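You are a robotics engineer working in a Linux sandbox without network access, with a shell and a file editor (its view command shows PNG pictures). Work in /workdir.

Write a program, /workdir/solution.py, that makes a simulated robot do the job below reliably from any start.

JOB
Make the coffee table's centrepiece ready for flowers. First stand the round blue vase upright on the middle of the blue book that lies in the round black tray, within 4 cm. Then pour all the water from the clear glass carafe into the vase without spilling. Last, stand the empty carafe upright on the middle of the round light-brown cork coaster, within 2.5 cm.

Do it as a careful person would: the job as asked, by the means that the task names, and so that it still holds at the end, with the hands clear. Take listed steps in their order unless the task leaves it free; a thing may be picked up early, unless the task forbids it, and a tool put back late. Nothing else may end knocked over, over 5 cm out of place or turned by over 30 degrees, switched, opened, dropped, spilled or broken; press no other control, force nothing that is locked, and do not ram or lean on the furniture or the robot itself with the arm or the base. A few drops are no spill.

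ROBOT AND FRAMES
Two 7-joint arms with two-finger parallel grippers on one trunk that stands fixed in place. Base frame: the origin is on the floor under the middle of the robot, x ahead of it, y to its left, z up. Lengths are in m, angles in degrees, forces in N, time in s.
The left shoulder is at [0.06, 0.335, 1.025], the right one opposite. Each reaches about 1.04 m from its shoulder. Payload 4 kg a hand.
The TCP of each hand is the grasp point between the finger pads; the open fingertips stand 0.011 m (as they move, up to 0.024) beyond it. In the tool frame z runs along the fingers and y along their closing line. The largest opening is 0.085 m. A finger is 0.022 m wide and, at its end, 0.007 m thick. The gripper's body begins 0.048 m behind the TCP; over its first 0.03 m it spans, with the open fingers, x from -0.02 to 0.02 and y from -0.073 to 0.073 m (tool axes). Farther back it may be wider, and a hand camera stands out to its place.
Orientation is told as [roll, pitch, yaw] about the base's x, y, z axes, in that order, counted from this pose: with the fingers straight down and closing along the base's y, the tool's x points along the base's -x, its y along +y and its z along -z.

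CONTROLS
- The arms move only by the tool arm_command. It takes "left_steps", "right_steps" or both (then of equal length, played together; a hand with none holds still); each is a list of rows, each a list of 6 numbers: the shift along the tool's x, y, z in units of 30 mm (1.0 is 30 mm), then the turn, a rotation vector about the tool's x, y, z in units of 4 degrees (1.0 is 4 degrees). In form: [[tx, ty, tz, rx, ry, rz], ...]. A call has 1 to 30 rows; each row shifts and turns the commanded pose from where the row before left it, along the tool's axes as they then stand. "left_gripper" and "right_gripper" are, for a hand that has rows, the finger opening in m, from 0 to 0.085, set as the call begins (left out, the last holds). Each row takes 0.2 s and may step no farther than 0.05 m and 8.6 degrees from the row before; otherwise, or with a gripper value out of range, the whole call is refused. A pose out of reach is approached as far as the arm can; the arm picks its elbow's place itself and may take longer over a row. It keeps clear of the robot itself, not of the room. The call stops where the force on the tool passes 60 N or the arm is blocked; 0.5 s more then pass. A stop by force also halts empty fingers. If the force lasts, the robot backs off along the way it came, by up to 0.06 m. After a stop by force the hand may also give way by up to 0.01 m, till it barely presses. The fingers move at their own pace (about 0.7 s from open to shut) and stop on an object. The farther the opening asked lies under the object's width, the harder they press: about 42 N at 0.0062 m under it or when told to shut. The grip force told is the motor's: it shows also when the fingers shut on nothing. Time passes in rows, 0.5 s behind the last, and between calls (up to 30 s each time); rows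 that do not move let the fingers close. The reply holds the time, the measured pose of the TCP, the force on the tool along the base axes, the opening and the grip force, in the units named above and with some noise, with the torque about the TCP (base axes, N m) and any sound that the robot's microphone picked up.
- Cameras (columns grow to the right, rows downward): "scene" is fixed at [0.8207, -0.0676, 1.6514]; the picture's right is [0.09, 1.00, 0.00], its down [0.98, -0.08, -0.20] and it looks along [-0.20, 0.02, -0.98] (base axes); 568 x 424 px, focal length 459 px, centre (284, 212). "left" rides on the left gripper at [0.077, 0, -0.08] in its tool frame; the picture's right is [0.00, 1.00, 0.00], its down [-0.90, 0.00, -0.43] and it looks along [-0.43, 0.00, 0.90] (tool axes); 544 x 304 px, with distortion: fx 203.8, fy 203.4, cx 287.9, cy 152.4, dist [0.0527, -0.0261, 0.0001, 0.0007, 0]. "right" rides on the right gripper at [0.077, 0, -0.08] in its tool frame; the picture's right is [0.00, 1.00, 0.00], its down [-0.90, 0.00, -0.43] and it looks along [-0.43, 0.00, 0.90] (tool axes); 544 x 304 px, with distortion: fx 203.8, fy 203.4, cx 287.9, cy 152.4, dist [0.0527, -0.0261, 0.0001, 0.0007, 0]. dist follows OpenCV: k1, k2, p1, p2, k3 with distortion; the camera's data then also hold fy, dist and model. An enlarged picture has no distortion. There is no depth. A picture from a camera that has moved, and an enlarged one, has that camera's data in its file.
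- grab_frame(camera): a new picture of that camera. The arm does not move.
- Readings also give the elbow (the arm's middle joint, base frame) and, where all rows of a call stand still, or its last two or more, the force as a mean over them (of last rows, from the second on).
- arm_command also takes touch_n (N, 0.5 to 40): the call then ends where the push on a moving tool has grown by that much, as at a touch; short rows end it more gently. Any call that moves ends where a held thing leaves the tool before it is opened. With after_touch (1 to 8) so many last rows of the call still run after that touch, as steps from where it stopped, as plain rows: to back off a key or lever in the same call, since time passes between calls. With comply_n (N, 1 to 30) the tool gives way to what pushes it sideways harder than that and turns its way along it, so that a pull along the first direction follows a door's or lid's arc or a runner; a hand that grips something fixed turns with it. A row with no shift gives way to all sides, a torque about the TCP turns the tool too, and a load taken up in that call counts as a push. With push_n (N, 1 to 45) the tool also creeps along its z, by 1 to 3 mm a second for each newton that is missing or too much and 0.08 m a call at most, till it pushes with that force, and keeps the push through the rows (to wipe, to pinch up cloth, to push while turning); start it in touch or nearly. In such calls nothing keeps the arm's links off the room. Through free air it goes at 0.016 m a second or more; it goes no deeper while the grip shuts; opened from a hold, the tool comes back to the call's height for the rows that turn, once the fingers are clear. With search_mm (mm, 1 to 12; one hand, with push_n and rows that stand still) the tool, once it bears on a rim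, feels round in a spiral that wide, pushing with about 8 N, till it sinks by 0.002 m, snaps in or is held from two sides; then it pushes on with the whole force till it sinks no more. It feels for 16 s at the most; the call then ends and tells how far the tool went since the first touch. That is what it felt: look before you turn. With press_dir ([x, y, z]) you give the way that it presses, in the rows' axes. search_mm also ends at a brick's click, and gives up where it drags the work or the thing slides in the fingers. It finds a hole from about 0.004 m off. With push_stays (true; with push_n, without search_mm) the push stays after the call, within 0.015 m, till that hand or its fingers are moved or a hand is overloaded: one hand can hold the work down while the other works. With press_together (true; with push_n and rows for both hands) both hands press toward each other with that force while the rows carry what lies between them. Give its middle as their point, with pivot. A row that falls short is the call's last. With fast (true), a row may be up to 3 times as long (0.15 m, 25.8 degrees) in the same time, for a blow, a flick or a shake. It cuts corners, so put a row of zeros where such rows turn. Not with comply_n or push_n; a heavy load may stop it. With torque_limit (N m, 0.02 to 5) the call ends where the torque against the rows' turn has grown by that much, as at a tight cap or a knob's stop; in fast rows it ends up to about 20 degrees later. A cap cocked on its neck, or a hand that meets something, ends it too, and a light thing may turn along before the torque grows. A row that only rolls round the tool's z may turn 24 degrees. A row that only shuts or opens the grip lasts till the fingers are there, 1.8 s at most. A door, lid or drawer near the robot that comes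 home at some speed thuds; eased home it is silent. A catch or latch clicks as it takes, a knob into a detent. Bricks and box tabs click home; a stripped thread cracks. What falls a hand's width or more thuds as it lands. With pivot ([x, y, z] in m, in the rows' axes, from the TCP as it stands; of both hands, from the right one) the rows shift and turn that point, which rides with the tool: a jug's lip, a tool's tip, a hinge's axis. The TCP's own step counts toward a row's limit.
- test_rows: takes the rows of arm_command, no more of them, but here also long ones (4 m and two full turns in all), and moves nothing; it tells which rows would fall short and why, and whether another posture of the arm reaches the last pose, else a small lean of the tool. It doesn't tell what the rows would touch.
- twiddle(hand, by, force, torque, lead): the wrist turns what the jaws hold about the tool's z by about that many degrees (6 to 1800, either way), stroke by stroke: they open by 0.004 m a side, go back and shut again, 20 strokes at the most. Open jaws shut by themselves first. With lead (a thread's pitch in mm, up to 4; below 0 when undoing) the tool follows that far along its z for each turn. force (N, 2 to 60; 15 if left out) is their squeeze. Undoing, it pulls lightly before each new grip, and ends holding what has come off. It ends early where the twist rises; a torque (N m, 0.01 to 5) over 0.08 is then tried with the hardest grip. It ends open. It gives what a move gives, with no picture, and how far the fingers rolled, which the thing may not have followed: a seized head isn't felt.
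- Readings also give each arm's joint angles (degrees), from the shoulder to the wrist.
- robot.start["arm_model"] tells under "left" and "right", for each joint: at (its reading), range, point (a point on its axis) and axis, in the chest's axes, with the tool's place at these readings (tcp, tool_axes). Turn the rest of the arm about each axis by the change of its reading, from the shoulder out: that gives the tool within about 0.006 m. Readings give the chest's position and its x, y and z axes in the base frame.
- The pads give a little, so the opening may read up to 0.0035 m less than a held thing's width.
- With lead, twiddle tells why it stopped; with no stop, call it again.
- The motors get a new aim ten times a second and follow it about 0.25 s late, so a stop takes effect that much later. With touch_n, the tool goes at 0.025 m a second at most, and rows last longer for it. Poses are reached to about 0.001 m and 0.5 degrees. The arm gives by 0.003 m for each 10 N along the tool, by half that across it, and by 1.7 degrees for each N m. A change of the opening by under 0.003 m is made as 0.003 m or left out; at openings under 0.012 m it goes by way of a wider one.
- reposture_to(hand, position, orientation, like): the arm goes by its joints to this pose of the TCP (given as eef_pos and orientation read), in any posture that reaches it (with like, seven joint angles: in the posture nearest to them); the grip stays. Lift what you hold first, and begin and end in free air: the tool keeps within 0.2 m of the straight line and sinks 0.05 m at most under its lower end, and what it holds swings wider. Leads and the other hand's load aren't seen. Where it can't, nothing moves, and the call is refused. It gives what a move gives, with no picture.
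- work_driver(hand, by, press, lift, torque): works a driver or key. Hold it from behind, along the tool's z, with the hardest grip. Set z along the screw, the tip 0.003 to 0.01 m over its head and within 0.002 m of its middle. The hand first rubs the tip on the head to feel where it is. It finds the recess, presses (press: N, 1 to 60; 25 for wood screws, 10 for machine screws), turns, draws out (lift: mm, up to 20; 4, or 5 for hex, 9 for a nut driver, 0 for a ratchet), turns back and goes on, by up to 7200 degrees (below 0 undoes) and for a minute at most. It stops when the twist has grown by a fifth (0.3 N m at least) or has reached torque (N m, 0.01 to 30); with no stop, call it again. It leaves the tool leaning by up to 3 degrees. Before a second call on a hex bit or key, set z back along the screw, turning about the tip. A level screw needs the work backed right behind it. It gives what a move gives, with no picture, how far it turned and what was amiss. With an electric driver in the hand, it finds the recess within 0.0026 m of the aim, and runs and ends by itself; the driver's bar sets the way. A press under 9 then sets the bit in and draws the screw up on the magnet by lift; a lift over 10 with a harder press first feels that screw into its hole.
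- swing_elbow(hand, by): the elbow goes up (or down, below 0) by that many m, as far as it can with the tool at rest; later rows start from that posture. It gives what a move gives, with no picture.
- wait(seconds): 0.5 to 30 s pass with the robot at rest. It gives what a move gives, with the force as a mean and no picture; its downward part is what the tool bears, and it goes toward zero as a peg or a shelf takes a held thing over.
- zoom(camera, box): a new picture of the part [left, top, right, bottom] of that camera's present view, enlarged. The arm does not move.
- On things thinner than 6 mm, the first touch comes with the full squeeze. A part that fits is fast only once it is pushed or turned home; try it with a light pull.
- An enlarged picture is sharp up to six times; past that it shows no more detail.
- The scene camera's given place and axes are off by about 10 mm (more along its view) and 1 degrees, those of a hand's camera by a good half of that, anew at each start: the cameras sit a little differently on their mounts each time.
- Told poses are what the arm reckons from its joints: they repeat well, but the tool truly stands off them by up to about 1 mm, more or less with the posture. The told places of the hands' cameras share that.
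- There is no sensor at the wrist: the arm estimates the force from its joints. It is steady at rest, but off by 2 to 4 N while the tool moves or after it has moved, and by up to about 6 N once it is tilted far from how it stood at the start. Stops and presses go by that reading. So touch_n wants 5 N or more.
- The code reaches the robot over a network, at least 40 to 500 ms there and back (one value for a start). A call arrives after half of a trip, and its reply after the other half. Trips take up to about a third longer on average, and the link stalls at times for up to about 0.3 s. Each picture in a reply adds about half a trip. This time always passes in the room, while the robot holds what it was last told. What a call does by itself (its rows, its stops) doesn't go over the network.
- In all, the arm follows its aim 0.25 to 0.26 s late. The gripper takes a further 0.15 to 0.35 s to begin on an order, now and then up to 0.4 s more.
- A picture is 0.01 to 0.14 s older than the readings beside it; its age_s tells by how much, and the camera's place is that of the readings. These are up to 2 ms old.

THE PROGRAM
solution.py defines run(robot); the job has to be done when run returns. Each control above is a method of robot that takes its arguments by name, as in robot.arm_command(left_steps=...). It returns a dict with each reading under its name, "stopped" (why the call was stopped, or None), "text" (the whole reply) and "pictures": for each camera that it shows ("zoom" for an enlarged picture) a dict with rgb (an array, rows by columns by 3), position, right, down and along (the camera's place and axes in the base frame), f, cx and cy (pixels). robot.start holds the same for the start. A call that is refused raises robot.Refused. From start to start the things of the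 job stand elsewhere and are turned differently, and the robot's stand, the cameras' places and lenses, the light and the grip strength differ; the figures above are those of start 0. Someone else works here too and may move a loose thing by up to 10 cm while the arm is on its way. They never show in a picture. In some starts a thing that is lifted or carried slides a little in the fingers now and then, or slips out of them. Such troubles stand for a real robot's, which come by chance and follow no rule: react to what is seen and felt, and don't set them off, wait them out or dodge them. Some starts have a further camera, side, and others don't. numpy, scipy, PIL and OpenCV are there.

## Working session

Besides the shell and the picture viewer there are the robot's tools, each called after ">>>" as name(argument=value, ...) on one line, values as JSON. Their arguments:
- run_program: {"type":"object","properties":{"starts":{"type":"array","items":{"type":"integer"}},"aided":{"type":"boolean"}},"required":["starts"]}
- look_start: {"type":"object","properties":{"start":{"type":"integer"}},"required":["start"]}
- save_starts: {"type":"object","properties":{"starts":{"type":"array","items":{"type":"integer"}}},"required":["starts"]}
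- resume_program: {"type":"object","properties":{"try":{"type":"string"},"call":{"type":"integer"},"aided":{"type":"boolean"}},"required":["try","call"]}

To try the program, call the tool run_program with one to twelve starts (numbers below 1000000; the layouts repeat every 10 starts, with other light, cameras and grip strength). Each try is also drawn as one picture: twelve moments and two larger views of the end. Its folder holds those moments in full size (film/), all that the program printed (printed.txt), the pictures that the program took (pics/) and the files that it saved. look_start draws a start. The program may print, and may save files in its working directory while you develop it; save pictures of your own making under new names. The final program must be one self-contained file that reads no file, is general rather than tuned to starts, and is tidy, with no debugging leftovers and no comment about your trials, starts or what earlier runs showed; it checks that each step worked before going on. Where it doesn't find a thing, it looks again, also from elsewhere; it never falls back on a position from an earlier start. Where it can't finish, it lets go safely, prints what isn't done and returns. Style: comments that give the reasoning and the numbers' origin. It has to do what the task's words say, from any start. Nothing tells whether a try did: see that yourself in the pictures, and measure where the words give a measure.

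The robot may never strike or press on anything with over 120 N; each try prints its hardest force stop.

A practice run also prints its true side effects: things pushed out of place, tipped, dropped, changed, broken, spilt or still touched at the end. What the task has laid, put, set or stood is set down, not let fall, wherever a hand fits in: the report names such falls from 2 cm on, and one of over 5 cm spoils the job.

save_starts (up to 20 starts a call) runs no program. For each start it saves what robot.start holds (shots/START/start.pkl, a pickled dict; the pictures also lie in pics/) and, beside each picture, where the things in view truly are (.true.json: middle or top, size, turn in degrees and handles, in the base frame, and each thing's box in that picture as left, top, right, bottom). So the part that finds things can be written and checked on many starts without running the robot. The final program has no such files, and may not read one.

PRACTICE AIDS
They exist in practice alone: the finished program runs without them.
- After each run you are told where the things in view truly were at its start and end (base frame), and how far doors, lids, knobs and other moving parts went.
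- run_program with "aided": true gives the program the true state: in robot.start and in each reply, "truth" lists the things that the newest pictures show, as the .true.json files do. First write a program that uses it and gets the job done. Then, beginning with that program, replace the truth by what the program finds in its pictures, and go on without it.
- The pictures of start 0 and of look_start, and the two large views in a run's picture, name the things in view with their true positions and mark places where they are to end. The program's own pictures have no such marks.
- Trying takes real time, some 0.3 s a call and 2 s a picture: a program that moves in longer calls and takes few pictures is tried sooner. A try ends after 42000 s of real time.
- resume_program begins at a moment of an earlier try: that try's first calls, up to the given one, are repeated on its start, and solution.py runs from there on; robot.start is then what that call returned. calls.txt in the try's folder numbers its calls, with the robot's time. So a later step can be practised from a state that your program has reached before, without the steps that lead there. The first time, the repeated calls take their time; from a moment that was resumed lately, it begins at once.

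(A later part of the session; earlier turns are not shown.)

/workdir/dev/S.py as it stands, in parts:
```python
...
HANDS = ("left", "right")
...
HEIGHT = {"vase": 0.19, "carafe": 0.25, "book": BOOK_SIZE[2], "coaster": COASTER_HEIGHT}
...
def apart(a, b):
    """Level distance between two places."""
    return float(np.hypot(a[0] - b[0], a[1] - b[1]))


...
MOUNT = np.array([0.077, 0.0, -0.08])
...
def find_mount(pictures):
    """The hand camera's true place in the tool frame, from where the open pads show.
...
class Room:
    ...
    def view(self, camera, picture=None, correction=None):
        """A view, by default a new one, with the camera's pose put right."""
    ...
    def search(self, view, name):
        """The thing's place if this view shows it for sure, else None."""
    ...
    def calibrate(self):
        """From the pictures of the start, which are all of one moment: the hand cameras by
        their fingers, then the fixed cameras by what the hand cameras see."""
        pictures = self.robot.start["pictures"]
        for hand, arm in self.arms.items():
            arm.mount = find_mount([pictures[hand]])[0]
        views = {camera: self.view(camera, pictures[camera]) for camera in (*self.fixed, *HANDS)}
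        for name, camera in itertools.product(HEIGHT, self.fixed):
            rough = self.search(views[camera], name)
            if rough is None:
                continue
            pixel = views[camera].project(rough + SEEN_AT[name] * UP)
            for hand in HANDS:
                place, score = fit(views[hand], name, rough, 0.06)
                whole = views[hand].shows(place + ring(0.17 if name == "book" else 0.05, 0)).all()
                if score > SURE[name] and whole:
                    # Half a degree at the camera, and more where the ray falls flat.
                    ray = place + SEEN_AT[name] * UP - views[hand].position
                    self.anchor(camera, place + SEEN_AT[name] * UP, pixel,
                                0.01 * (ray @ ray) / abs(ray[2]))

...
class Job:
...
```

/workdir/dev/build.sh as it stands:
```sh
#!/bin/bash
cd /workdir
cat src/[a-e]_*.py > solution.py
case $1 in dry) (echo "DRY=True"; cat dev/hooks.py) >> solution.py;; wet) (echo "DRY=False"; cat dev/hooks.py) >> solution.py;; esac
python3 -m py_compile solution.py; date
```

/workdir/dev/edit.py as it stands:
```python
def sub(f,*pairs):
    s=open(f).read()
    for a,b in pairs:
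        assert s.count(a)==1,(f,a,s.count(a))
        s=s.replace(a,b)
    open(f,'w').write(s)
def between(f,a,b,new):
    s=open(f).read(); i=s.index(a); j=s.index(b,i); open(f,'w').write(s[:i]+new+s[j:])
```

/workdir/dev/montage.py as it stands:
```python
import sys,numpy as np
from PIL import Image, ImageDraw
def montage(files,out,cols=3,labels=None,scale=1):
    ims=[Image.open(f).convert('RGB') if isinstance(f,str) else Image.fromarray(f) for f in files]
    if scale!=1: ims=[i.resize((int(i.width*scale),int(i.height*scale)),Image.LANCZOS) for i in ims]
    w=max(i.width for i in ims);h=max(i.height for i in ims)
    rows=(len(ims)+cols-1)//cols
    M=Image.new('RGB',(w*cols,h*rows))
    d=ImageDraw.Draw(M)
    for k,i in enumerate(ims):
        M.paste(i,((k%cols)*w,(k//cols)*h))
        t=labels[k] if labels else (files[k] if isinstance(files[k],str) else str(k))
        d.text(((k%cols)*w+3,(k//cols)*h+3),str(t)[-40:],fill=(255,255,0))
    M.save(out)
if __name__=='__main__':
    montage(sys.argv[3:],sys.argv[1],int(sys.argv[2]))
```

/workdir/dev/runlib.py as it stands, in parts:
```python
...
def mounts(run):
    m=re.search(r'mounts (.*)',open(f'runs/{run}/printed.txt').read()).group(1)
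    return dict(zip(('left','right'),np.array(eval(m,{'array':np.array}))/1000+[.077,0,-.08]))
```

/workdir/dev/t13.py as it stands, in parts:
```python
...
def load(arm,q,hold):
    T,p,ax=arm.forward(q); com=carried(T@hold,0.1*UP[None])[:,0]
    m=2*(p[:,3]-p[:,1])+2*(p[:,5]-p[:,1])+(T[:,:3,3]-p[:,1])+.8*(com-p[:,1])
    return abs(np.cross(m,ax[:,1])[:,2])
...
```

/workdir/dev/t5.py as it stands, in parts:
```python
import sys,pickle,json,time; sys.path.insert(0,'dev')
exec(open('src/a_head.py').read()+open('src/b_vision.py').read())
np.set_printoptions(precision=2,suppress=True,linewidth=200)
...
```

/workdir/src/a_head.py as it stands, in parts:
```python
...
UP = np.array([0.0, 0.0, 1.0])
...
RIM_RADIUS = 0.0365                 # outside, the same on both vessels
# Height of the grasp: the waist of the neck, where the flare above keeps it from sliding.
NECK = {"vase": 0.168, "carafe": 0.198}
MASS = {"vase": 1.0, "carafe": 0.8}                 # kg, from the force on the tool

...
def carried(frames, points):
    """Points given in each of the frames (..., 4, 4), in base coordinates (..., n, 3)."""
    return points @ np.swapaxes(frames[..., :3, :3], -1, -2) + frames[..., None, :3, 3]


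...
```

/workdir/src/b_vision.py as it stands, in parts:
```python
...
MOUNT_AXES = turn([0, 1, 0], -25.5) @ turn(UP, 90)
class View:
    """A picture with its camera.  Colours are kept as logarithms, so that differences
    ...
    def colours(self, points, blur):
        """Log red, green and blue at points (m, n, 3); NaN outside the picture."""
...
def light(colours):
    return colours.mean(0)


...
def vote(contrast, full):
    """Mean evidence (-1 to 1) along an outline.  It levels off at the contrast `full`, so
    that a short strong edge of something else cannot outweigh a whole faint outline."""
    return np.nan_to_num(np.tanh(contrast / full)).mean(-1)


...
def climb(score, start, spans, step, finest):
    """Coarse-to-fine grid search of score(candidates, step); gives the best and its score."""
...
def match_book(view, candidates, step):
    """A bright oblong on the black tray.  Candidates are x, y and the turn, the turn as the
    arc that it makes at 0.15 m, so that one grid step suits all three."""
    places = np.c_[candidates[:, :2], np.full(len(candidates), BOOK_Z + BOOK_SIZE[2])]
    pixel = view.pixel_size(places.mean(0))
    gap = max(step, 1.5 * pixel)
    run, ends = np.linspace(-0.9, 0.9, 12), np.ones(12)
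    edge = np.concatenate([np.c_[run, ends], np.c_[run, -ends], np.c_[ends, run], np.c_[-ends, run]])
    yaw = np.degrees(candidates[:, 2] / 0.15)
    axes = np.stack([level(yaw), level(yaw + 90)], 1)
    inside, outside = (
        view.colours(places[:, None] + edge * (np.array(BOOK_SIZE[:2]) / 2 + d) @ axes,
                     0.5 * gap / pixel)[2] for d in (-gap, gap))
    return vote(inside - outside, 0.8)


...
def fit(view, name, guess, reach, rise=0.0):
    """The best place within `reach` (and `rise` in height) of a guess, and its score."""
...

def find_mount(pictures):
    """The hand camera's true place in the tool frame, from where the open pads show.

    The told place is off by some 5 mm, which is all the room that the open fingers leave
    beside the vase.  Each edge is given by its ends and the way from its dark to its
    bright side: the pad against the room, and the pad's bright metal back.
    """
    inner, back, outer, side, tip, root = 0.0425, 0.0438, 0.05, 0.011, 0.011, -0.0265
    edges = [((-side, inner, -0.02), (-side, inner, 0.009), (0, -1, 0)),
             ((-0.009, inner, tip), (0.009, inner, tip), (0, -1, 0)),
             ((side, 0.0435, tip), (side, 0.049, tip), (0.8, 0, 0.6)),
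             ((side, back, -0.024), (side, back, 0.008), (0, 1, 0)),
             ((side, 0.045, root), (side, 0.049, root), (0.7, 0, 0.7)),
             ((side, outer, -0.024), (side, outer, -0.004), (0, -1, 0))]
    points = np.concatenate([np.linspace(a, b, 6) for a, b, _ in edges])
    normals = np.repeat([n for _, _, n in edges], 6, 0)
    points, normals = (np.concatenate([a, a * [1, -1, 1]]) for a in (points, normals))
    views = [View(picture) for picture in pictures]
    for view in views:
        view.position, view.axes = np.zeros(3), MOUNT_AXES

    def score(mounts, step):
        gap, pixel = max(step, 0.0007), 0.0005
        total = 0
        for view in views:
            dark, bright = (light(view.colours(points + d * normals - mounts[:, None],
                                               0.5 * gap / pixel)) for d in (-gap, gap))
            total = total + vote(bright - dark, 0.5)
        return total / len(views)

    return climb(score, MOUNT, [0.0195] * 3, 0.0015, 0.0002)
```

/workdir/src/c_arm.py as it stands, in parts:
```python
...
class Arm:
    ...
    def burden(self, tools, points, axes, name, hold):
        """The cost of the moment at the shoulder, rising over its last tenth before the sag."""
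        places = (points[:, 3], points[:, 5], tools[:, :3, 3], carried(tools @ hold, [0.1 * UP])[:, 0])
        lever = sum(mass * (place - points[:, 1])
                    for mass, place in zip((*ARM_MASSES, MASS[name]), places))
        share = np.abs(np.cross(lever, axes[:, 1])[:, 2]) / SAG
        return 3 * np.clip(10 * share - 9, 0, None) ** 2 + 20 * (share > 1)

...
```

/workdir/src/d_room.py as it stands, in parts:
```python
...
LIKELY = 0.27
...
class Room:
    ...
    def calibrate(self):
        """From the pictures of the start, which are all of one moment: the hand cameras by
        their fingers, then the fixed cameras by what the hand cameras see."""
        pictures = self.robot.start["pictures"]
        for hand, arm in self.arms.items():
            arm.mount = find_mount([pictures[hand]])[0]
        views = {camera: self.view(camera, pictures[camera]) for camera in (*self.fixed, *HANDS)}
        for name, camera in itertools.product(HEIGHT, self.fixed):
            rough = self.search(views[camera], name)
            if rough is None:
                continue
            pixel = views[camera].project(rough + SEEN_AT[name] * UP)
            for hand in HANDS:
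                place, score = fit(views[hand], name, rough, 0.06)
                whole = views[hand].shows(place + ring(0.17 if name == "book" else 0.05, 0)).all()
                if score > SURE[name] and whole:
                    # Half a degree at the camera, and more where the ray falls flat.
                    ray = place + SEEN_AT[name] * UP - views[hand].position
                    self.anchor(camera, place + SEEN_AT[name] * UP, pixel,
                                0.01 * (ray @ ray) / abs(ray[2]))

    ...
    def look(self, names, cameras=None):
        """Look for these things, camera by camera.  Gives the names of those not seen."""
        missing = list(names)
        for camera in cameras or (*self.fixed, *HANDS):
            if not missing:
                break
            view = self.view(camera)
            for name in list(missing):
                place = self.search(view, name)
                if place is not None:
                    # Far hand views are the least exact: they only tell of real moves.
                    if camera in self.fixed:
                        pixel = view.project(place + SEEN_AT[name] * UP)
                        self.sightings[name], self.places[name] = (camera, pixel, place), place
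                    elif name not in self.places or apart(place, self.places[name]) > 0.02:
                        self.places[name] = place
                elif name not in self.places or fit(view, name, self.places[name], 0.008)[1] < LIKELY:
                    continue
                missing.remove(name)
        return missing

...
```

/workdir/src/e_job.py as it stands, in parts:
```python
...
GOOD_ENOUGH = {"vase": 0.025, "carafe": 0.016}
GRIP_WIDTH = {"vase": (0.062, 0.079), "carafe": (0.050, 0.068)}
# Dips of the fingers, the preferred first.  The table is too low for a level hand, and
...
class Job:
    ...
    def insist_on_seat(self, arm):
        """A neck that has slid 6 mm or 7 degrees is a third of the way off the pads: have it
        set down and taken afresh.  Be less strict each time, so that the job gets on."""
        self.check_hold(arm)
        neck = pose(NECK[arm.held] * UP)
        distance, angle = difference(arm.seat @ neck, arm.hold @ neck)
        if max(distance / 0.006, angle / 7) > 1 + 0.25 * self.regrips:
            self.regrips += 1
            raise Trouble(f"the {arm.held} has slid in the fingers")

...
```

>>> save_starts(starts=[60,61,62,63,64,65,66,67,68,69,70,71,72,73,74,75,76,77,78,79])

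```text
shots/60: start.pkl, pics/000_scene.true.json, pics/000_right.true.json, pics/000_left.true.json, pics/000_side.true.json
shots/61: start.pkl, pics/000_scene.true.json, pics/000_right.true.json, pics/000_left.true.json
shots/62: start.pkl, pics/000_scene.true.json, pics/000_right.true.json, pics/000_left.true.json, pics/000_side.true.json
shots/63: start.pkl, pics/000_scene.true.json, pics/000_right.true.json, pics/000_left.true.json, pics/000_side.true.json
shots/64: start.pkl, pics/000_scene.true.json, pics/000_right.true.json, pics/000_left.true.json, pics/000_side.true.json
shots/65: start.pkl, pics/000_scene.true.json, pics/000_right.true.json, pics/000_left.true.json, pics/000_side.true.json
shots/66: start.pkl, pics/000_scene.true.json, pics/000_right.true.json, pics/000_left.true.json, pics/000_side.true.json
shots/67: start.pkl, pics/000_scene.true.json, pics/000_right.true.json, pics/000_left.true.json, pics/000_side.true.json
shots/68: start.pkl, pics/000_scene.true.json, pics/000_right.true.json, pics/000_left.true.json, pics/000_side.true.json
shots/69: start.pkl, pics/000_scene.true.json, pics/000_right.true.json, pics/000_left.true.json
shots/70: start.pkl, pics/000_scene.true.json, pics/000_right.true.json, pics/000_left.true.json, pics/000_side.true.json
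shots/71: start.pkl, pics/000_scene.true.json, pics/000_right.true.json, pics/000_left.true.json
shots/72: start.pkl, pics/000_scene.true.json, pics/000_right.true.json, pics/000_left.true.json, pics/000_side.true.json
shots/73: start.pkl, pics/000_scene.true.json, pics/000_right.true.json, pics/000_left.true.json, pics/000_side.true.json
shots/74: start.pkl, pics/000_scene.true.json, pics/000_right.true.json, pics/000_left.true.json
shots/75: start.pkl, pics/000_scene.true.json, pics/000_right.true.json, pics/000_left.true.json
shots/76: start.pkl, pics/000_scene.true.json, pics/000_right.true.json, pics/000_left.true.json, pics/000_side.true.json
shots/77: start.pkl, pics/000_scene.true.json, pics/000_right.true.json, pics/000_left.true.json
shots/78: start.pkl, pics/000_scene.true.json, pics/000_right.true.json, pics/000_left.true.json, pics/000_side.true.json
shots/79: start.pkl, pics/000_scene.true.json, pics/000_right.true.json, pics/000_left.true.json, pics/000_side.true.json
```

```bash
cd /workdir && dev/build.sh && cp solution.py dev/S.py && cat > dev/t25.py <<'E'
import pickle,sys,json,glob,time; sys.path.insert(0,'dev')
from S import *
from multiprocessing import Pool
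cv2.setNumThreads(1)
N={'round vase':'vase','hardback book':'book','carafe':'carafe','coaster':'coaster'}
np.set_printoptions(precision=1,suppress=True,linewidth=200)
def f(s):
    class R: start=pickle.load(open(f'shots/{s}/start.pkl','rb'))
    j=Job(R); tr={}
    for fn in glob.glob(f'shots/{s}/pics/*.true.json'):
        T=json.load(open(fn)); T=T if isinstance(T,list) else T['things']
        for t in T:
            if t['name'] in N: n=N[t['name']]; tr[n]=np.r_[t['centre'][:2],t['centre'][2]-HEIGHT[n]/2]
    j.room.calibrate(); o=f'{s} mq '+' '.join(f"{find_mount([R.start['pictures'][h]])[1]:.2f}/{abs(j.arms[h].mount-MOUNT).max()*1000:.0f}" for h in HANDS)
    for cam in ('scene','side','left','right'):
        if cam not in R.start['pictures']: o+=' |'+' '*20; continue
        v=j.room.view(cam,R.start['pictures'][cam]); o+=' |'
        for n in HEIGHT:
            p=j.room.search(v,n); o+='    -' if p is None else f' {apart(p,tr[n])*1000:4.0f}'
    return o
if __name__=='__main__':
    print(list(HEIGHT))
    with Pool(2) as P: print(*P.map(f,range(40,80)),sep='\n')
E
OMP_NUM_THREADS=1 python3 dev/t25.py
```

```text
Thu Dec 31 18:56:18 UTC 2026
['vase', 'carafe', 'book', 'coaster']
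40 mq 0.62/6 0.61/9 |    3    2    7    3 |    2    4    6    4 |    5    -    4    - |    4    -    8    3
41 mq 0.60/5 0.66/8 |    2    2    6    2 |    3    2    5    3 |   10    -    6   10 |    3    5    6    6
42 mq 0.67/7 0.60/2 |    1    1    2    1 |                     |    4    1    3    2 |    1    -    1    2
43 mq 0.73/7 0.57/10 |    3    5    4    3 |                     |    -    -    4    5 |    1    -    2    2
44 mq 0.64/6 0.59/6 |    3    7    5    4 |    4    -    6    4 |    3    -    6    4 |    6    -   13    7
45 mq 0.64/4 0.60/6 |    3    3    4    2 |    4    1    4    2 |    8    4    5    5 |    4    -    -    2
46 mq 0.63/4 0.57/13 |    4    2    5    0 |    1    3    2    3 |    2    -    4    5 |    3    -    -    5
47 mq 0.58/6 0.58/5 |    2    1    3    1 |    2    1    3    2 |    3    -    4    3 |    1    -    1    4
48 mq 0.53/9 0.59/7 |    3    4    4    2 |                     |    1    -    2    3 |    -    -    -    5
49 mq 0.60/3 0.59/8 |    3    2    7    2 |    3    3    3    5 |    5    1    3    - |    2    -    8    4
50 mq 0.65/3 0.55/5 |    1    7    7    4 |    2    2    2    2 |    7    -    5    - |    6    -    -    6
51 mq 0.63/1 0.64/10 |    4    1    3    6 |    3    4    4    5 |    2    -    5    6 |    5    3    9    4
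52 mq 0.60/4 0.55/10 |    1    2    5    1 |                     |    5    -    5    5 |    1    3    -    4
53 mq 0.63/9 0.54/4 |    5    5    5    5 |                     |    6    -    4    5 |    -    -    -    7
54 mq 0.65/5 0.57/7 |    3    2    3    3 |    -    5    5    - |    5    -    5    3 |    5    -    9    4
55 mq 0.58/12 0.54/3 |    4    4    8    5 |    5    5    6    5 |    4    -    4    7 |    9    -    -    4
56 mq 0.60/12 0.60/5 |    7    6    6    8 |    8    4    7    6 |    6    -    8    8 |    9    -   14    8
57 mq 0.70/5 0.61/4 |    3    1    2    2 |    1    4    -    4 |    4   14    6    - |    2    3    6    4
58 mq 0.64/8 0.51/11 |    7    6    6    7 |    6    9    9    7 |    9    -    8   17 |    9    -    -    3
59 mq 0.58/9 0.60/11 |    4    4   11    5 |    7    4    4    5 |    6    -    3    - |    5    -    -   10
60 mq 0.64/7 0.69/5 |    4    3    3    4 |    5    2    4    2 |    3    -    7    6 |    5    -    5    4
61 mq 0.62/8 0.64/9 |    2    3    5    1 |                     |    9    -    5    8 |    3    -   16    4
62 mq 0.59/11 0.57/4 |    2    2    2    1 |    2    -    3    1 |   11    -    5    8 |    7    6    6    7
63 mq 0.66/12 0.62/4 |    4    5    6    6 |    5    2    5    5 |    5    -    6    7 |    6    -   20   10
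64 mq 0.59/6 0.58/6 |    4    4    4    4 |    2    -    4    5 |    5    -    6    7 |    5    -   13    8
65 mq 0.60/4 0.57/12 |    5    6    6    6 |    5    4    7    6 |    7   15    9   17 |    1    -    -    3
66 mq 0.63/5 0.64/3 |    1    3    7    3 |    4    2    1    2 |    3    -    1    3 |    3    -   10    5
67 mq 0.65/6 0.30/8 |    8    6    6    6 |    6    5    9    6 |   10    -    5    - |    -    -    -    8
68 mq 0.58/8 0.64/2 |    3    2    3    3 |    2    5    5    3 |    5    -    5    3 |    3    -    3    3
69 mq 0.56/11 0.65/11 |    2    1    4    1 |                     |    5    -    8   13 |    2    4    7    4
70 mq 0.64/3 0.65/3 |   10    7    9   11 |    7    7   14    9 |   11    -   14    - |    6    -   19    8
71 mq 0.66/5 0.56/7 |    2    3    3    3 |                     |    8    -    6    6 |    8    -    -    8
72 mq 0.63/5 0.61/5 |    7    4    6    6 |    4    5    7    - |    1    5    2    3 |    7    8   13   11
73 mq 0.61/11 0.56/9 |    5    9    8    9 |    9    8    3    6 |    6    -    3    5 |    8    -   13   12
74 mq 0.66/6 0.60/9 |    5    2    5    4 |                     |    2    -    1    2 |    6    -   17   11
75 mq 0.65/8 0.57/5 |    4    2    6    3 |                     |    6    -    7    6 |    3    2    1    1
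76 mq 0.62/11 0.65/11 |    3    3    3    3 |    4    2    2    2 |    4    -    5    9 |    2    2    2    1
77 mq 0.62/2 0.55/5 |    4    3    1    2 |                     |    3    -    3    2 |    -    -   21    9
78 mq 0.60/5 0.63/3 |    3    4    3    4 |    3    2    5    3 |    7    -    4    6 |    2    -    6    5
79 mq 0.62/8 0.62/2 |    3    3    4    3 |    4    1    -    3 |    8    6    4    - |    2    1    1    2
```

```bash
cd /workdir && python3 - <<'E'
import pickle,sys; sys.path.insert(0,'dev')
from S import *
from montage import montage
st=pickle.load(open('shots/67/start.pkl','rb'))
print(find_mount([st['pictures']['right']]), st['right_width'],{k:v for k,v in st['pictures']['right'].items() if k!='rgb'})
montage([np.array(st['pictures'][h]['rgb'],np.uint8) for h in HANDS],'dev/m.png',2,scale=1.7)
E
```

```text
(array([ 0.0815   , -0.0076875, -0.072875 ]), 0.30286794900894165) 0.0851 {'position': array([ 0.4948, -0.4746,  1.0096]), 'right': array([-9.e-04,  1.e+00, -9.e-04]), 'down': array([0.9028, 0.0013, 0.4301]), 'along': array([ 4.301e-01, -3.000e-04, -9.028e-01]), 'f': 203.8, 'cx': 287.9, 'cy': 152.4, 'fy': 203.4, 'dist': array([ 0.0527, -0.0261,  0.0001,  0.0007,  0.    ]), 'model': 'radial', 'age_s': 0.05}
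```

View /workdir/dev/m.png

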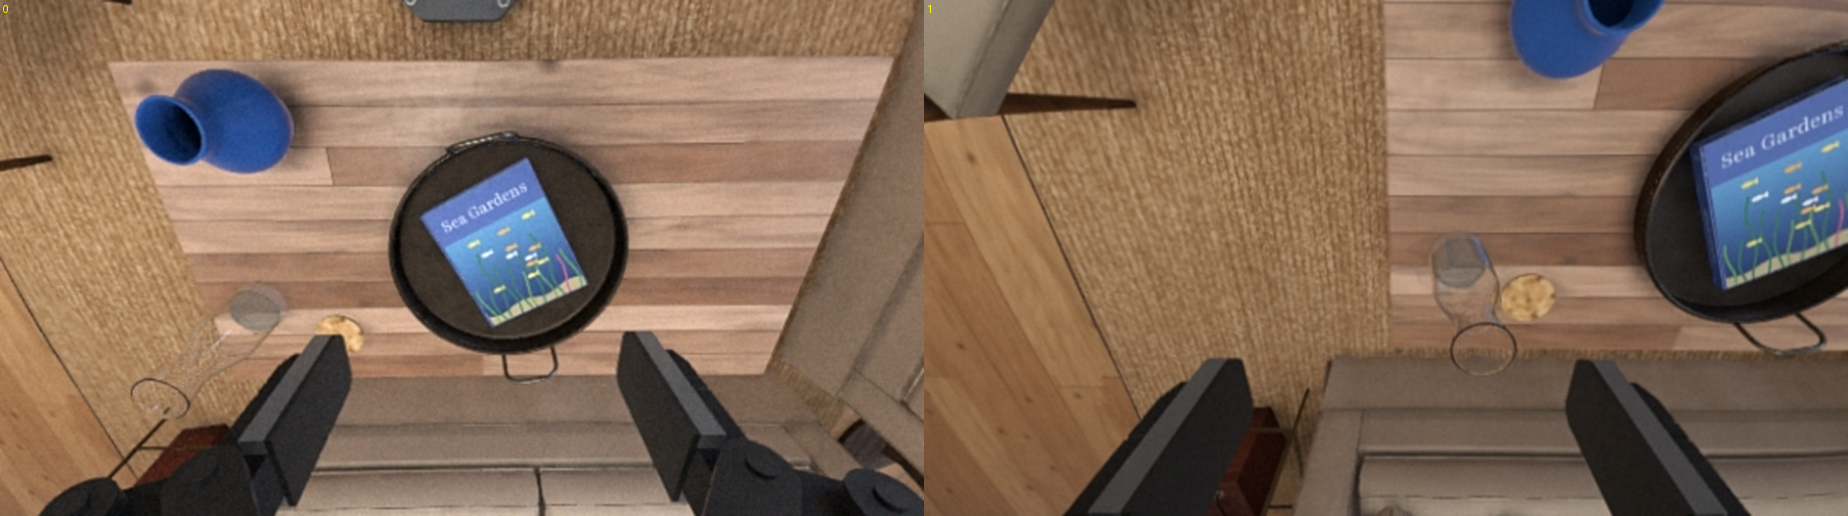

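```bash
cd /workdir && cp dev/S.py dev/S_old.py && python3 - <<'E'
import sys; sys.path.insert(0,'dev')
from edit import *
between('src/b_vision.py','def find_mount(','    inner, back, outer','''def find_mount(picture):
    """The hand camera's true place in the tool frame, from where the open pads show.

    The told place is off by some 5 mm, which is all the room that the open fingers leave
    beside the vase, and along the view by up to 30.  Each edge is given by its ends and the
    way from its dark to its bright side: the pad against the room, and its metal back.
    """
''')
between('src/b_vision.py','    views = [View(picture) for picture in pictures]','    return climb(score, MOUNT','''    view = View(picture)
    view.position, view.axes = np.zeros(3), MOUNT_AXES

    def score(mounts, step):
        gap, pixel = max(step, 0.0007), 0.0005
        dark, bright = (light(view.colours(points + d * normals - mounts[:, None],
                                           0.5 * gap / pixel)) for d in (-gap, gap))
        return vote(bright - dark, 0.5)

''')
sub('src/b_vision.py',('[0.0195] * 3, 0.0015','[0.024, 0.021, 0.036], 0.0015'))
sub('src/d_room.py',('find_mount([pictures[hand]])','find_mount(pictures[hand])'))
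E
dev/build.sh; cp solution.py dev/S.py; python3 - <<'E'
import pickle,sys,time; sys.path.insert(0,'dev')
from S import *
import S_old
np.set_printoptions(precision=1,suppress=True,linewidth=200)
A=[]
for s in range(80):
    st=pickle.load(open(f'shots/{s}/start.pkl','rb'))
    for h in HANDS:
        m,q=find_mount(st['pictures'][h]); m0,q0=S_old.find_mount([st['pictures'][h]])
        a=(m-MOUNT)@MOUNT_AXES*1000; A.append(a)
        if np.linalg.norm(m-m0)>.0005 or q<.5 or abs(a[2])>13 or abs(a[:2]).max()>10: print(s,h,a,round(q,2),(m0-MOUNT)@MOUNT_AXES*1000,round(q0,2))
print(np.mean(A,0),np.std(A,0))
E
```

```text
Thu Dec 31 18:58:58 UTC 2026
3 right [  2.1 -10.7  -5.1] 0.56 [  2.1 -10.7  -5.1] 0.56
9 right [  0.9 -10.3  -0.1] 0.67 [  0.9 -10.3  -0.1] 0.67
23 left [-1.7 -3.7 14.2] 0.61 [-1.7 -3.7 14.2] 0.61
25 left [  2.1  -1.9 -13.4] 0.59 [  2.1  -1.9 -13.4] 0.59
46 right [ -0.4   0.9 -13.7] 0.57 [ -0.4   0.9 -13.7] 0.57
63 left [  3.6  -0.4 -13.5] 0.66 [  3.6  -0.4 -13.5] 0.66
65 right [ 0.2  0.4 13.1] 0.57 [ 0.2  0.4 13.1] 0.57
67 right [ 0.9 -3.8 23.6] 0.47 [-7.7 -7.1  4.5] 0.3
69 left [-11.1   3.   -3.2] 0.56 [-11.1   3.   -3.2] 0.56
73 left [-10.7   5.2  -5.2] 0.61 [-10.7   5.2  -5.2] 0.61
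[-0.3 -0.6  0.3] [3.6 3.5 6.5]
```

```bash
cd /workdir && python3 - <<'E'
import sys; sys.path.insert(0,'dev')
from edit import *
sub('src/a_head.py',('# Height of the grasp: the waist of the neck, where the flare above keeps it from sliding.','# Height of the grasp: the waist of the neck, the only part that fits between the fingers.'),
 ('MASS = {"vase": 1.0, "carafe": 0.8}                 # kg','MASS = {"vase": 1.0, "carafe": 0.8}     # kg'))
sub('src/b_vision.py',('''    edge = np.concatenate([np.c_[run, ends], np.c_[run, -ends], np.c_[ends, run], np.c_[-ends, run]])
''','''    edge = np.r_[np.c_[run, ends], np.c_[run, -ends], np.c_[ends, run], np.c_[-ends, run]]
'''),('    run, ends = np.linspace','    along, ends = np.linspace'),
('np.r_[np.c_[run, ends], np.c_[run, -ends], np.c_[ends, run], np.c_[-ends, run]]','np.r_[np.c_[along, ends], np.c_[along, -ends], np.c_[ends, along], np.c_[-ends, along]]'))
sub('src/c_arm.py',('''        places = (points[:, 3], points[:, 5], tools[:, :3, 3], carried(tools @ hold, [0.1 * UP])[:, 0])
''','''        vessel = carried(tools @ hold, [HEIGHT[name] * 0.4 * UP])[:, 0]
        places = (points[:, 3], points[:, 5], tools[:, :3, 3], vessel)
'''))
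sub('src/d_room.py',('From the pictures of the start, which are','From the first pictures, which are'),
('''                elif name not in self.places or fit(view, name, self.places[name], 0.008)[1] < LIKELY:
''','''                elif (name not in self.places
                      or fit(view, name, self.places[name], 0.008)[1] < LIKELY):
'''))
sub('src/e_job.py',('has slid 6 mm or 7 degrees','has slid 7 mm or 7 degrees'),('distance / 0.006, angle / 7','distance / 0.007, angle / 7'),
('GRIP_WIDTH = {"vase": (0.062, 0.079), "carafe": (0.050, 0.068)}','# The opening that tells of a good grasp: from the neck\'s waist to its flare.\nGRIP_WIDTH = {"vase": (0.062, 0.081), "carafe": (0.050, 0.068)}'))
E
dev/build.sh; awk 'length>100{print FILENAME": "FNR}' src/*.py; python3 -m pyflakes solution.py 2>&1 | head; dev/build.sh wet
```

```text
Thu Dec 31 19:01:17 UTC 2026
src/e_job.py: 258
python3.13: No module named pyflakes
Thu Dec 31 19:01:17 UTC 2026
```

>>> run_program(starts=[67,23,65,69,73,70,6,4,5,58], aided=true)

```text
start 67: the program ran to its end; ended at 174 s after 96 calls; force stops 0; side effects: none; picture: runs/018_start67/film.png
truly, at the start (base frame, m): round vase middle [0.42, -0.293, 0.525], turned -174.0 degrees; hardback book middle [0.645, 0.098, 0.446], turned 28.0 degrees; carafe middle [0.763, -0.392, 0.555], turned 172.0 degrees; coaster middle [0.847, -0.256, 0.433], turned -25.0 degrees
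truly, at the end (base frame, m): round vase middle [0.648, 0.092, 0.552], turned 157.0 degrees; hardback book middle [0.645, 0.098, 0.446], turned 28.0 degrees; carafe middle [0.847, -0.257, 0.561], turned 161.0 degrees; coaster middle [0.847, -0.256, 0.433], turned -25.0 degrees
truly, parts that move: blue book cover turns from 0 (shut) to 178 (open) degrees: -0 at the start, -0 to -0 on the way, -0 at the end

start 23: the program ran to its end; ended at 177 s after 97 calls; force stops 0; side effects: none; picture: runs/018_start23/film.png
truly, at the start (base frame, m): round vase middle [0.406, -0.227, 0.525], turned -48.0 degrees; hardback book middle [0.645, 0.289, 0.446], turned 28.0 degrees; carafe middle [0.865, -0.214, 0.555], turned -12.0 degrees; coaster middle [0.698, -0.054, 0.433], turned 126.0 degrees
truly, at the end (base frame, m): round vase middle [0.648, 0.287, 0.552], turned 34.0 degrees; hardback book middle [0.645, 0.289, 0.446], turned 28.0 degrees; carafe middle [0.7, -0.052, 0.561], turned 3.0 degrees; coaster middle [0.698, -0.054, 0.433], turned 126.0 degrees
truly, parts that move: blue book cover turns from 0 (shut) to 178 (open) degrees: -0 at the start, -0 to -0 on the way, -0 at the end

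start 65: the program ran to its end; ended at 178 s after 101 calls; force stops 0; side effects: none; picture: runs/018_start65/film.png
truly, at the start (base frame, m): round vase middle [0.423, -0.18, 0.525], turned 0.0 degrees; hardback book middle [0.585, 0.15, 0.446], turned 28.0 degrees; carafe middle [0.74, -0.343, 0.555], turned 143.0 degrees; coaster middle [0.514, -0.36, 0.433], turned -140.0 degrees
truly, at the end (base frame, m): round vase middle [0.58, 0.152, 0.552], turned 31.0 degrees; hardback book middle [0.585, 0.15, 0.446], turned 28.0 degrees; carafe middle [0.514, -0.356, 0.561], turned -169.0 degrees; coaster middle [0.514, -0.36, 0.433], turned -140.0 degrees
truly, parts that move: blue book cover turns from 0 (shut) to 178 (open) degrees: -0 at the start, -0 to -0 on the way, -0 at the end

start 69: the program ran to its end; ended at 179 s after 104 calls; force stops 0; side effects: none; picture: runs/018_start69/film.png
truly, at the start (base frame, m): round vase middle [0.518, 0.035, 0.525], turned 6.0 degrees; hardback book middle [0.645, 0.418, 0.446], turned 28.0 degrees; carafe middle [0.688, 0.037, 0.555], turned -179.0 degrees; coaster middle [0.581, -0.147, 0.433], turned 159.0 degrees
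truly, at the end (base frame, m): round vase middle [0.655, 0.414, 0.552], turned 48.0 degrees; hardback book middle [0.645, 0.418, 0.446], turned 28.0 degrees; carafe middle [0.582, -0.142, 0.561], turned -138.0 degrees; coaster middle [0.581, -0.147, 0.433], turned 160.0 degrees
truly, parts that move: blue book cover turns from 0 (shut) to 178 (open) degrees: -0 at the start, -0 to -0 on the way, -0 at the end

start 73: the program ran to its end; ended at 167 s after 98 calls; force stops 0; side effects: none; picture: runs/018_start73/film.png
truly, at the start (base frame, m): round vase middle [0.406, -0.227, 0.525], turned -48.0 degrees; hardback book middle [0.645, 0.289, 0.446], turned 28.0 degrees; carafe middle [0.865, -0.214, 0.555], turned -12.0 degrees; coaster middle [0.698, -0.054, 0.433], turned 126.0 degrees
truly, at the end (base frame, m): round vase middle [0.651, 0.294, 0.552], turned 37.0 degrees; hardback book middle [0.645, 0.289, 0.446], turned 28.0 degrees; carafe middle [0.701, -0.045, 0.561], turned 48.0 degrees; coaster middle [0.698, -0.054, 0.433], turned 126.0 degrees
truly, parts that move: blue book cover turns from 0 (shut) to 178 (open) degrees: -0 at the start, -0 to -0 on the way, -0 at the end

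start 70: the program ran to its end; ended at 190 s after 95 calls; force stops 0; side effects: none; picture: runs/018_start70/film.png
truly, at the start (base frame, m): round vase middle [0.629, -0.159, 0.525], turned -14.0 degrees; hardback book middle [0.695, 0.2, 0.446], turned 28.0 degrees; carafe middle [0.909, -0.22, 0.555], turned 162.0 degrees; coaster middle [0.722, -0.349, 0.433], turned 41.0 degrees
truly, at the end (base frame, m): round vase middle [0.69, 0.196, 0.552], turned 15.0 degrees; hardback book middle [0.695, 0.2, 0.446], turned 28.0 degrees; carafe middle [0.724, -0.349, 0.561], turned 77.0 degrees; coaster middle [0.722, -0.349, 0.433], turned 41.0 degrees
truly, parts that move: blue book cover turns from 0 (shut) to 178 (open) degrees: -0 at the start, -0 to -0 on the way, -0 at the end

start 6: the program ran to its end; ended at 168 s after 102 calls; force stops 0; side effects: none; picture: runs/018_start6/film.png
truly, at the start (base frame, m): round vase middle [0.479, -0.206, 0.525], turned 2.0 degrees; hardback book middle [0.633, 0.15, 0.446], turned 28.0 degrees; carafe middle [0.834, -0.199, 0.555], turned 154.0 degrees; coaster middle [0.653, -0.26, 0.433], turned 25.0 degrees
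truly, at the end (base frame, m): round vase middle [0.636, 0.143, 0.552], turned -4.0 degrees; hardback book middle [0.633, 0.15, 0.446], turned 28.0 degrees; carafe middle [0.653, -0.259, 0.561], turned 82.0 degrees; coaster middle [0.653, -0.26, 0.433], turned 25.0 degrees
truly, parts that move: blue book cover turns from 0 (shut) to 178 (open) degrees: -0 at the start, -0 to -0 on the way, -0 at the end

start 4: the program ran to its end; ended at 237 s after 144 calls; force stops 0; side effects: none; picture: runs/018_start4/film.png
truly, at the start (base frame, m): round vase middle [0.475, -0.333, 0.525], turned 102.0 degrees; hardback book middle [0.645, 0.205, 0.446], turned 28.0 degrees; carafe middle [0.919, -0.135, 0.555], turned 24.0 degrees; coaster middle [0.548, -0.121, 0.433], turned -8.0 degrees
truly, at the end (base frame, m): round vase middle [0.641, 0.209, 0.552], turned 98.0 degrees; hardback book middle [0.645, 0.205, 0.446], turned 28.0 degrees; carafe middle [0.553, -0.125, 0.561], turned 73.0 degrees; coaster middle [0.548, -0.121, 0.433], turned -8.0 degrees
truly, parts that move: blue book cover turns from 0 (shut) to 178 (open) degrees: -0 at the start, -0 to -0 on the way, -0 at the end

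start 5: the program ran to its end; ended at 249 s after 159 calls; force stops 0; side effects: none; picture: runs/018_start5/film.png
truly, at the start (base frame, m): round vase middle [0.423, -0.18, 0.525], turned 0.0 degrees; hardback book middle [0.585, 0.15, 0.446], turned 28.0 degrees; carafe middle [0.74, -0.343, 0.555], turned 143.0 degrees; coaster middle [0.514, -0.36, 0.433], turned -140.0 degrees
truly, at the end (base frame, m): round vase middle [0.586, 0.146, 0.552], turned -28.0 degrees; hardback book middle [0.585, 0.15, 0.446], turned 28.0 degrees; carafe middle [0.52, -0.353, 0.561], turned -170.0 degrees; coaster middle [0.514, -0.36, 0.433], turned -140.0 degrees
truly, parts that move: blue book cover turns from 0 (shut) to 178 (open) degrees: -0 at the start, -0 to -0 on the way, -0 at the end

start 58: the program ran to its end; ended at 181 s after 107 calls; force stops 0; side effects: none; picture: runs/018_start58/film.png
truly, at the start (base frame, m): round vase middle [0.468, -0.184, 0.525], turned -84.0 degrees; hardback book middle [0.675, 0.2, 0.446], turned 28.0 degrees; carafe middle [0.866, -0.337, 0.555], turned -79.0 degrees; coaster middle [0.71, -0.321, 0.433], turned 101.0 degrees
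truly, at the end (base frame, m): round vase middle [0.671, 0.202, 0.552], turned -53.0 degrees; hardback book middle [0.675, 0.2, 0.446], turned 28.0 degrees; carafe middle [0.708, -0.311, 0.561], turned -133.0 degrees; coaster middle [0.71, -0.321, 0.433], turned 101.0 degrees
truly, parts that move: blue book cover turns from 0 (shut) to 178 (open) degrees: -0 at the start, -0 to -0 on the way, -0 at the end
```

```bash
cd /workdir && for d in runs/018_*; do echo "== $d"; grep -aE 'Trouble|Done|Not done|moved|MOVED|water|aim' $d/printed.txt | head -20; done
```

```text
== runs/018_start23
[ 62 113.1] aim err [ 1.2  0.5 -0. ] shift [ 0.8 -1.5  0. ] 0.32
[ 72 139.0] water False 0
Done: the vase is on the book, filled, and the carafe on the coaster.
== runs/018_start4
Trouble: the vase has slipped out of the fingers.
Trouble: the vase has slipped out of the fingers.
[110 175.4] aim err [ 0.2 -0.5 -0. ] shift [ 3.8 -2.   0. ] 0.43
[120 199.8] water True 0
[123 202.0] water False 0
Done: the vase is on the book, filled, and the carafe on the coaster.
== runs/018_start5
Trouble: the vase has slipped out of the fingers.
Trouble: the carafe has slid in the fingers.
[125 191.4] aim err [-0.8 -1.8 -0. ] shift [ 3.7 -1.3  0. ] 0.32
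[135 213.2] water False 0
Done: the vase is on the book, filled, and the carafe on the coaster.
== runs/018_start58
[  5  27.5] TRUTH MOVED vase [0.468, -0.184, 0.525] [0.455, -0.228, 0.525] 0
[  6  27.5] TRUTH MOVED vase [0.455, -0.228, 0.525] [0.452, -0.241, 0.525] 0
[  7  27.5] TRUTH MOVED vase [0.452, -0.241, 0.525] [0.446, -0.259, 0.525] 0
Something has been moved; looking for the vase again.
[ 69 116.6] aim err [ 2.2 -0.8 -0. ] shift [ 3.8 -2.8  0. ] 0.29
[ 79 139.6] water True 0
[ 82 141.9] water False 0
[100 170.2] TRUTH MOVED carafe [0.711, -0.314, 0.562] [0.708, -0.311, 0.561] 0
Done: the vase is on the book, filled, and the carafe on the coaster.
== runs/018_start6
[ 62 103.7] aim err [ 3.   0.8 -0. ] shift [ 1.5 -0.3  0. ] 0.36
[ 72 127.3] water True 0
[ 75 129.3] water False 0
Done: the vase is on the book, filled, and the carafe on the coaster.
== runs/018_start65
[  5  27.2] TRUTH MOVED vase [0.423, -0.18, 0.525] [0.392, -0.123, 0.525] 0
[  6  27.2] TRUTH MOVED vase [0.392, -0.123, 0.525] [0.387, -0.113, 0.525] 0
Something has been moved; looking for the vase again.
[ 69 117.7] aim err [ 1.  -0.3 -0. ] shift [ 5.  -2.8  0. ] 0.27
[ 79 140.7] water False 0
Done: the vase is on the book, filled, and the carafe on the coaster.
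== runs/018_start67
[ 62 110.4] aim err [ 2.2  0.  -0. ] shift [ 0.2 -2.5  0. ] 0.23
[ 72 135.1] water False 0
Done: the vase is on the book, filled, and the carafe on the coaster.
== runs/018_start69
[ 36  63.5] TRUTH MOVED vase [0.65, 0.418, 0.555] [0.655, 0.414, 0.552] 0
[ 66 113.5] aim err [ 0.2  0.5 -0. ] shift [ 1.2 -1.   0. ] 0.51
[ 76 137.0] water True 0
[ 79 139.4] water False 0
Done: the vase is on the book, filled, and the carafe on the coaster.
== runs/018_start70
[ 62 120.2] aim err [-1.8 -0.5 -0. ] shift [1.7 1.5 0. ] 0.32
[ 72 144.8] water False 0
Done: the vase is on the book, filled, and the carafe on the coaster.
== runs/018_start73
[ 62 107.0] aim err [ 1.  -0.3 -0. ] shift [-1.  -1.3  0. ] 0.35
[ 72 128.4] water True 0
[ 75 130.6] water False 0
[ 90 154.9] TRUTH MOVED carafe [0.701, -0.051, 0.562] [0.701, -0.045, 0.561] 0
Done: the vase is on the book, filled, and the carafe on the coaster.
```

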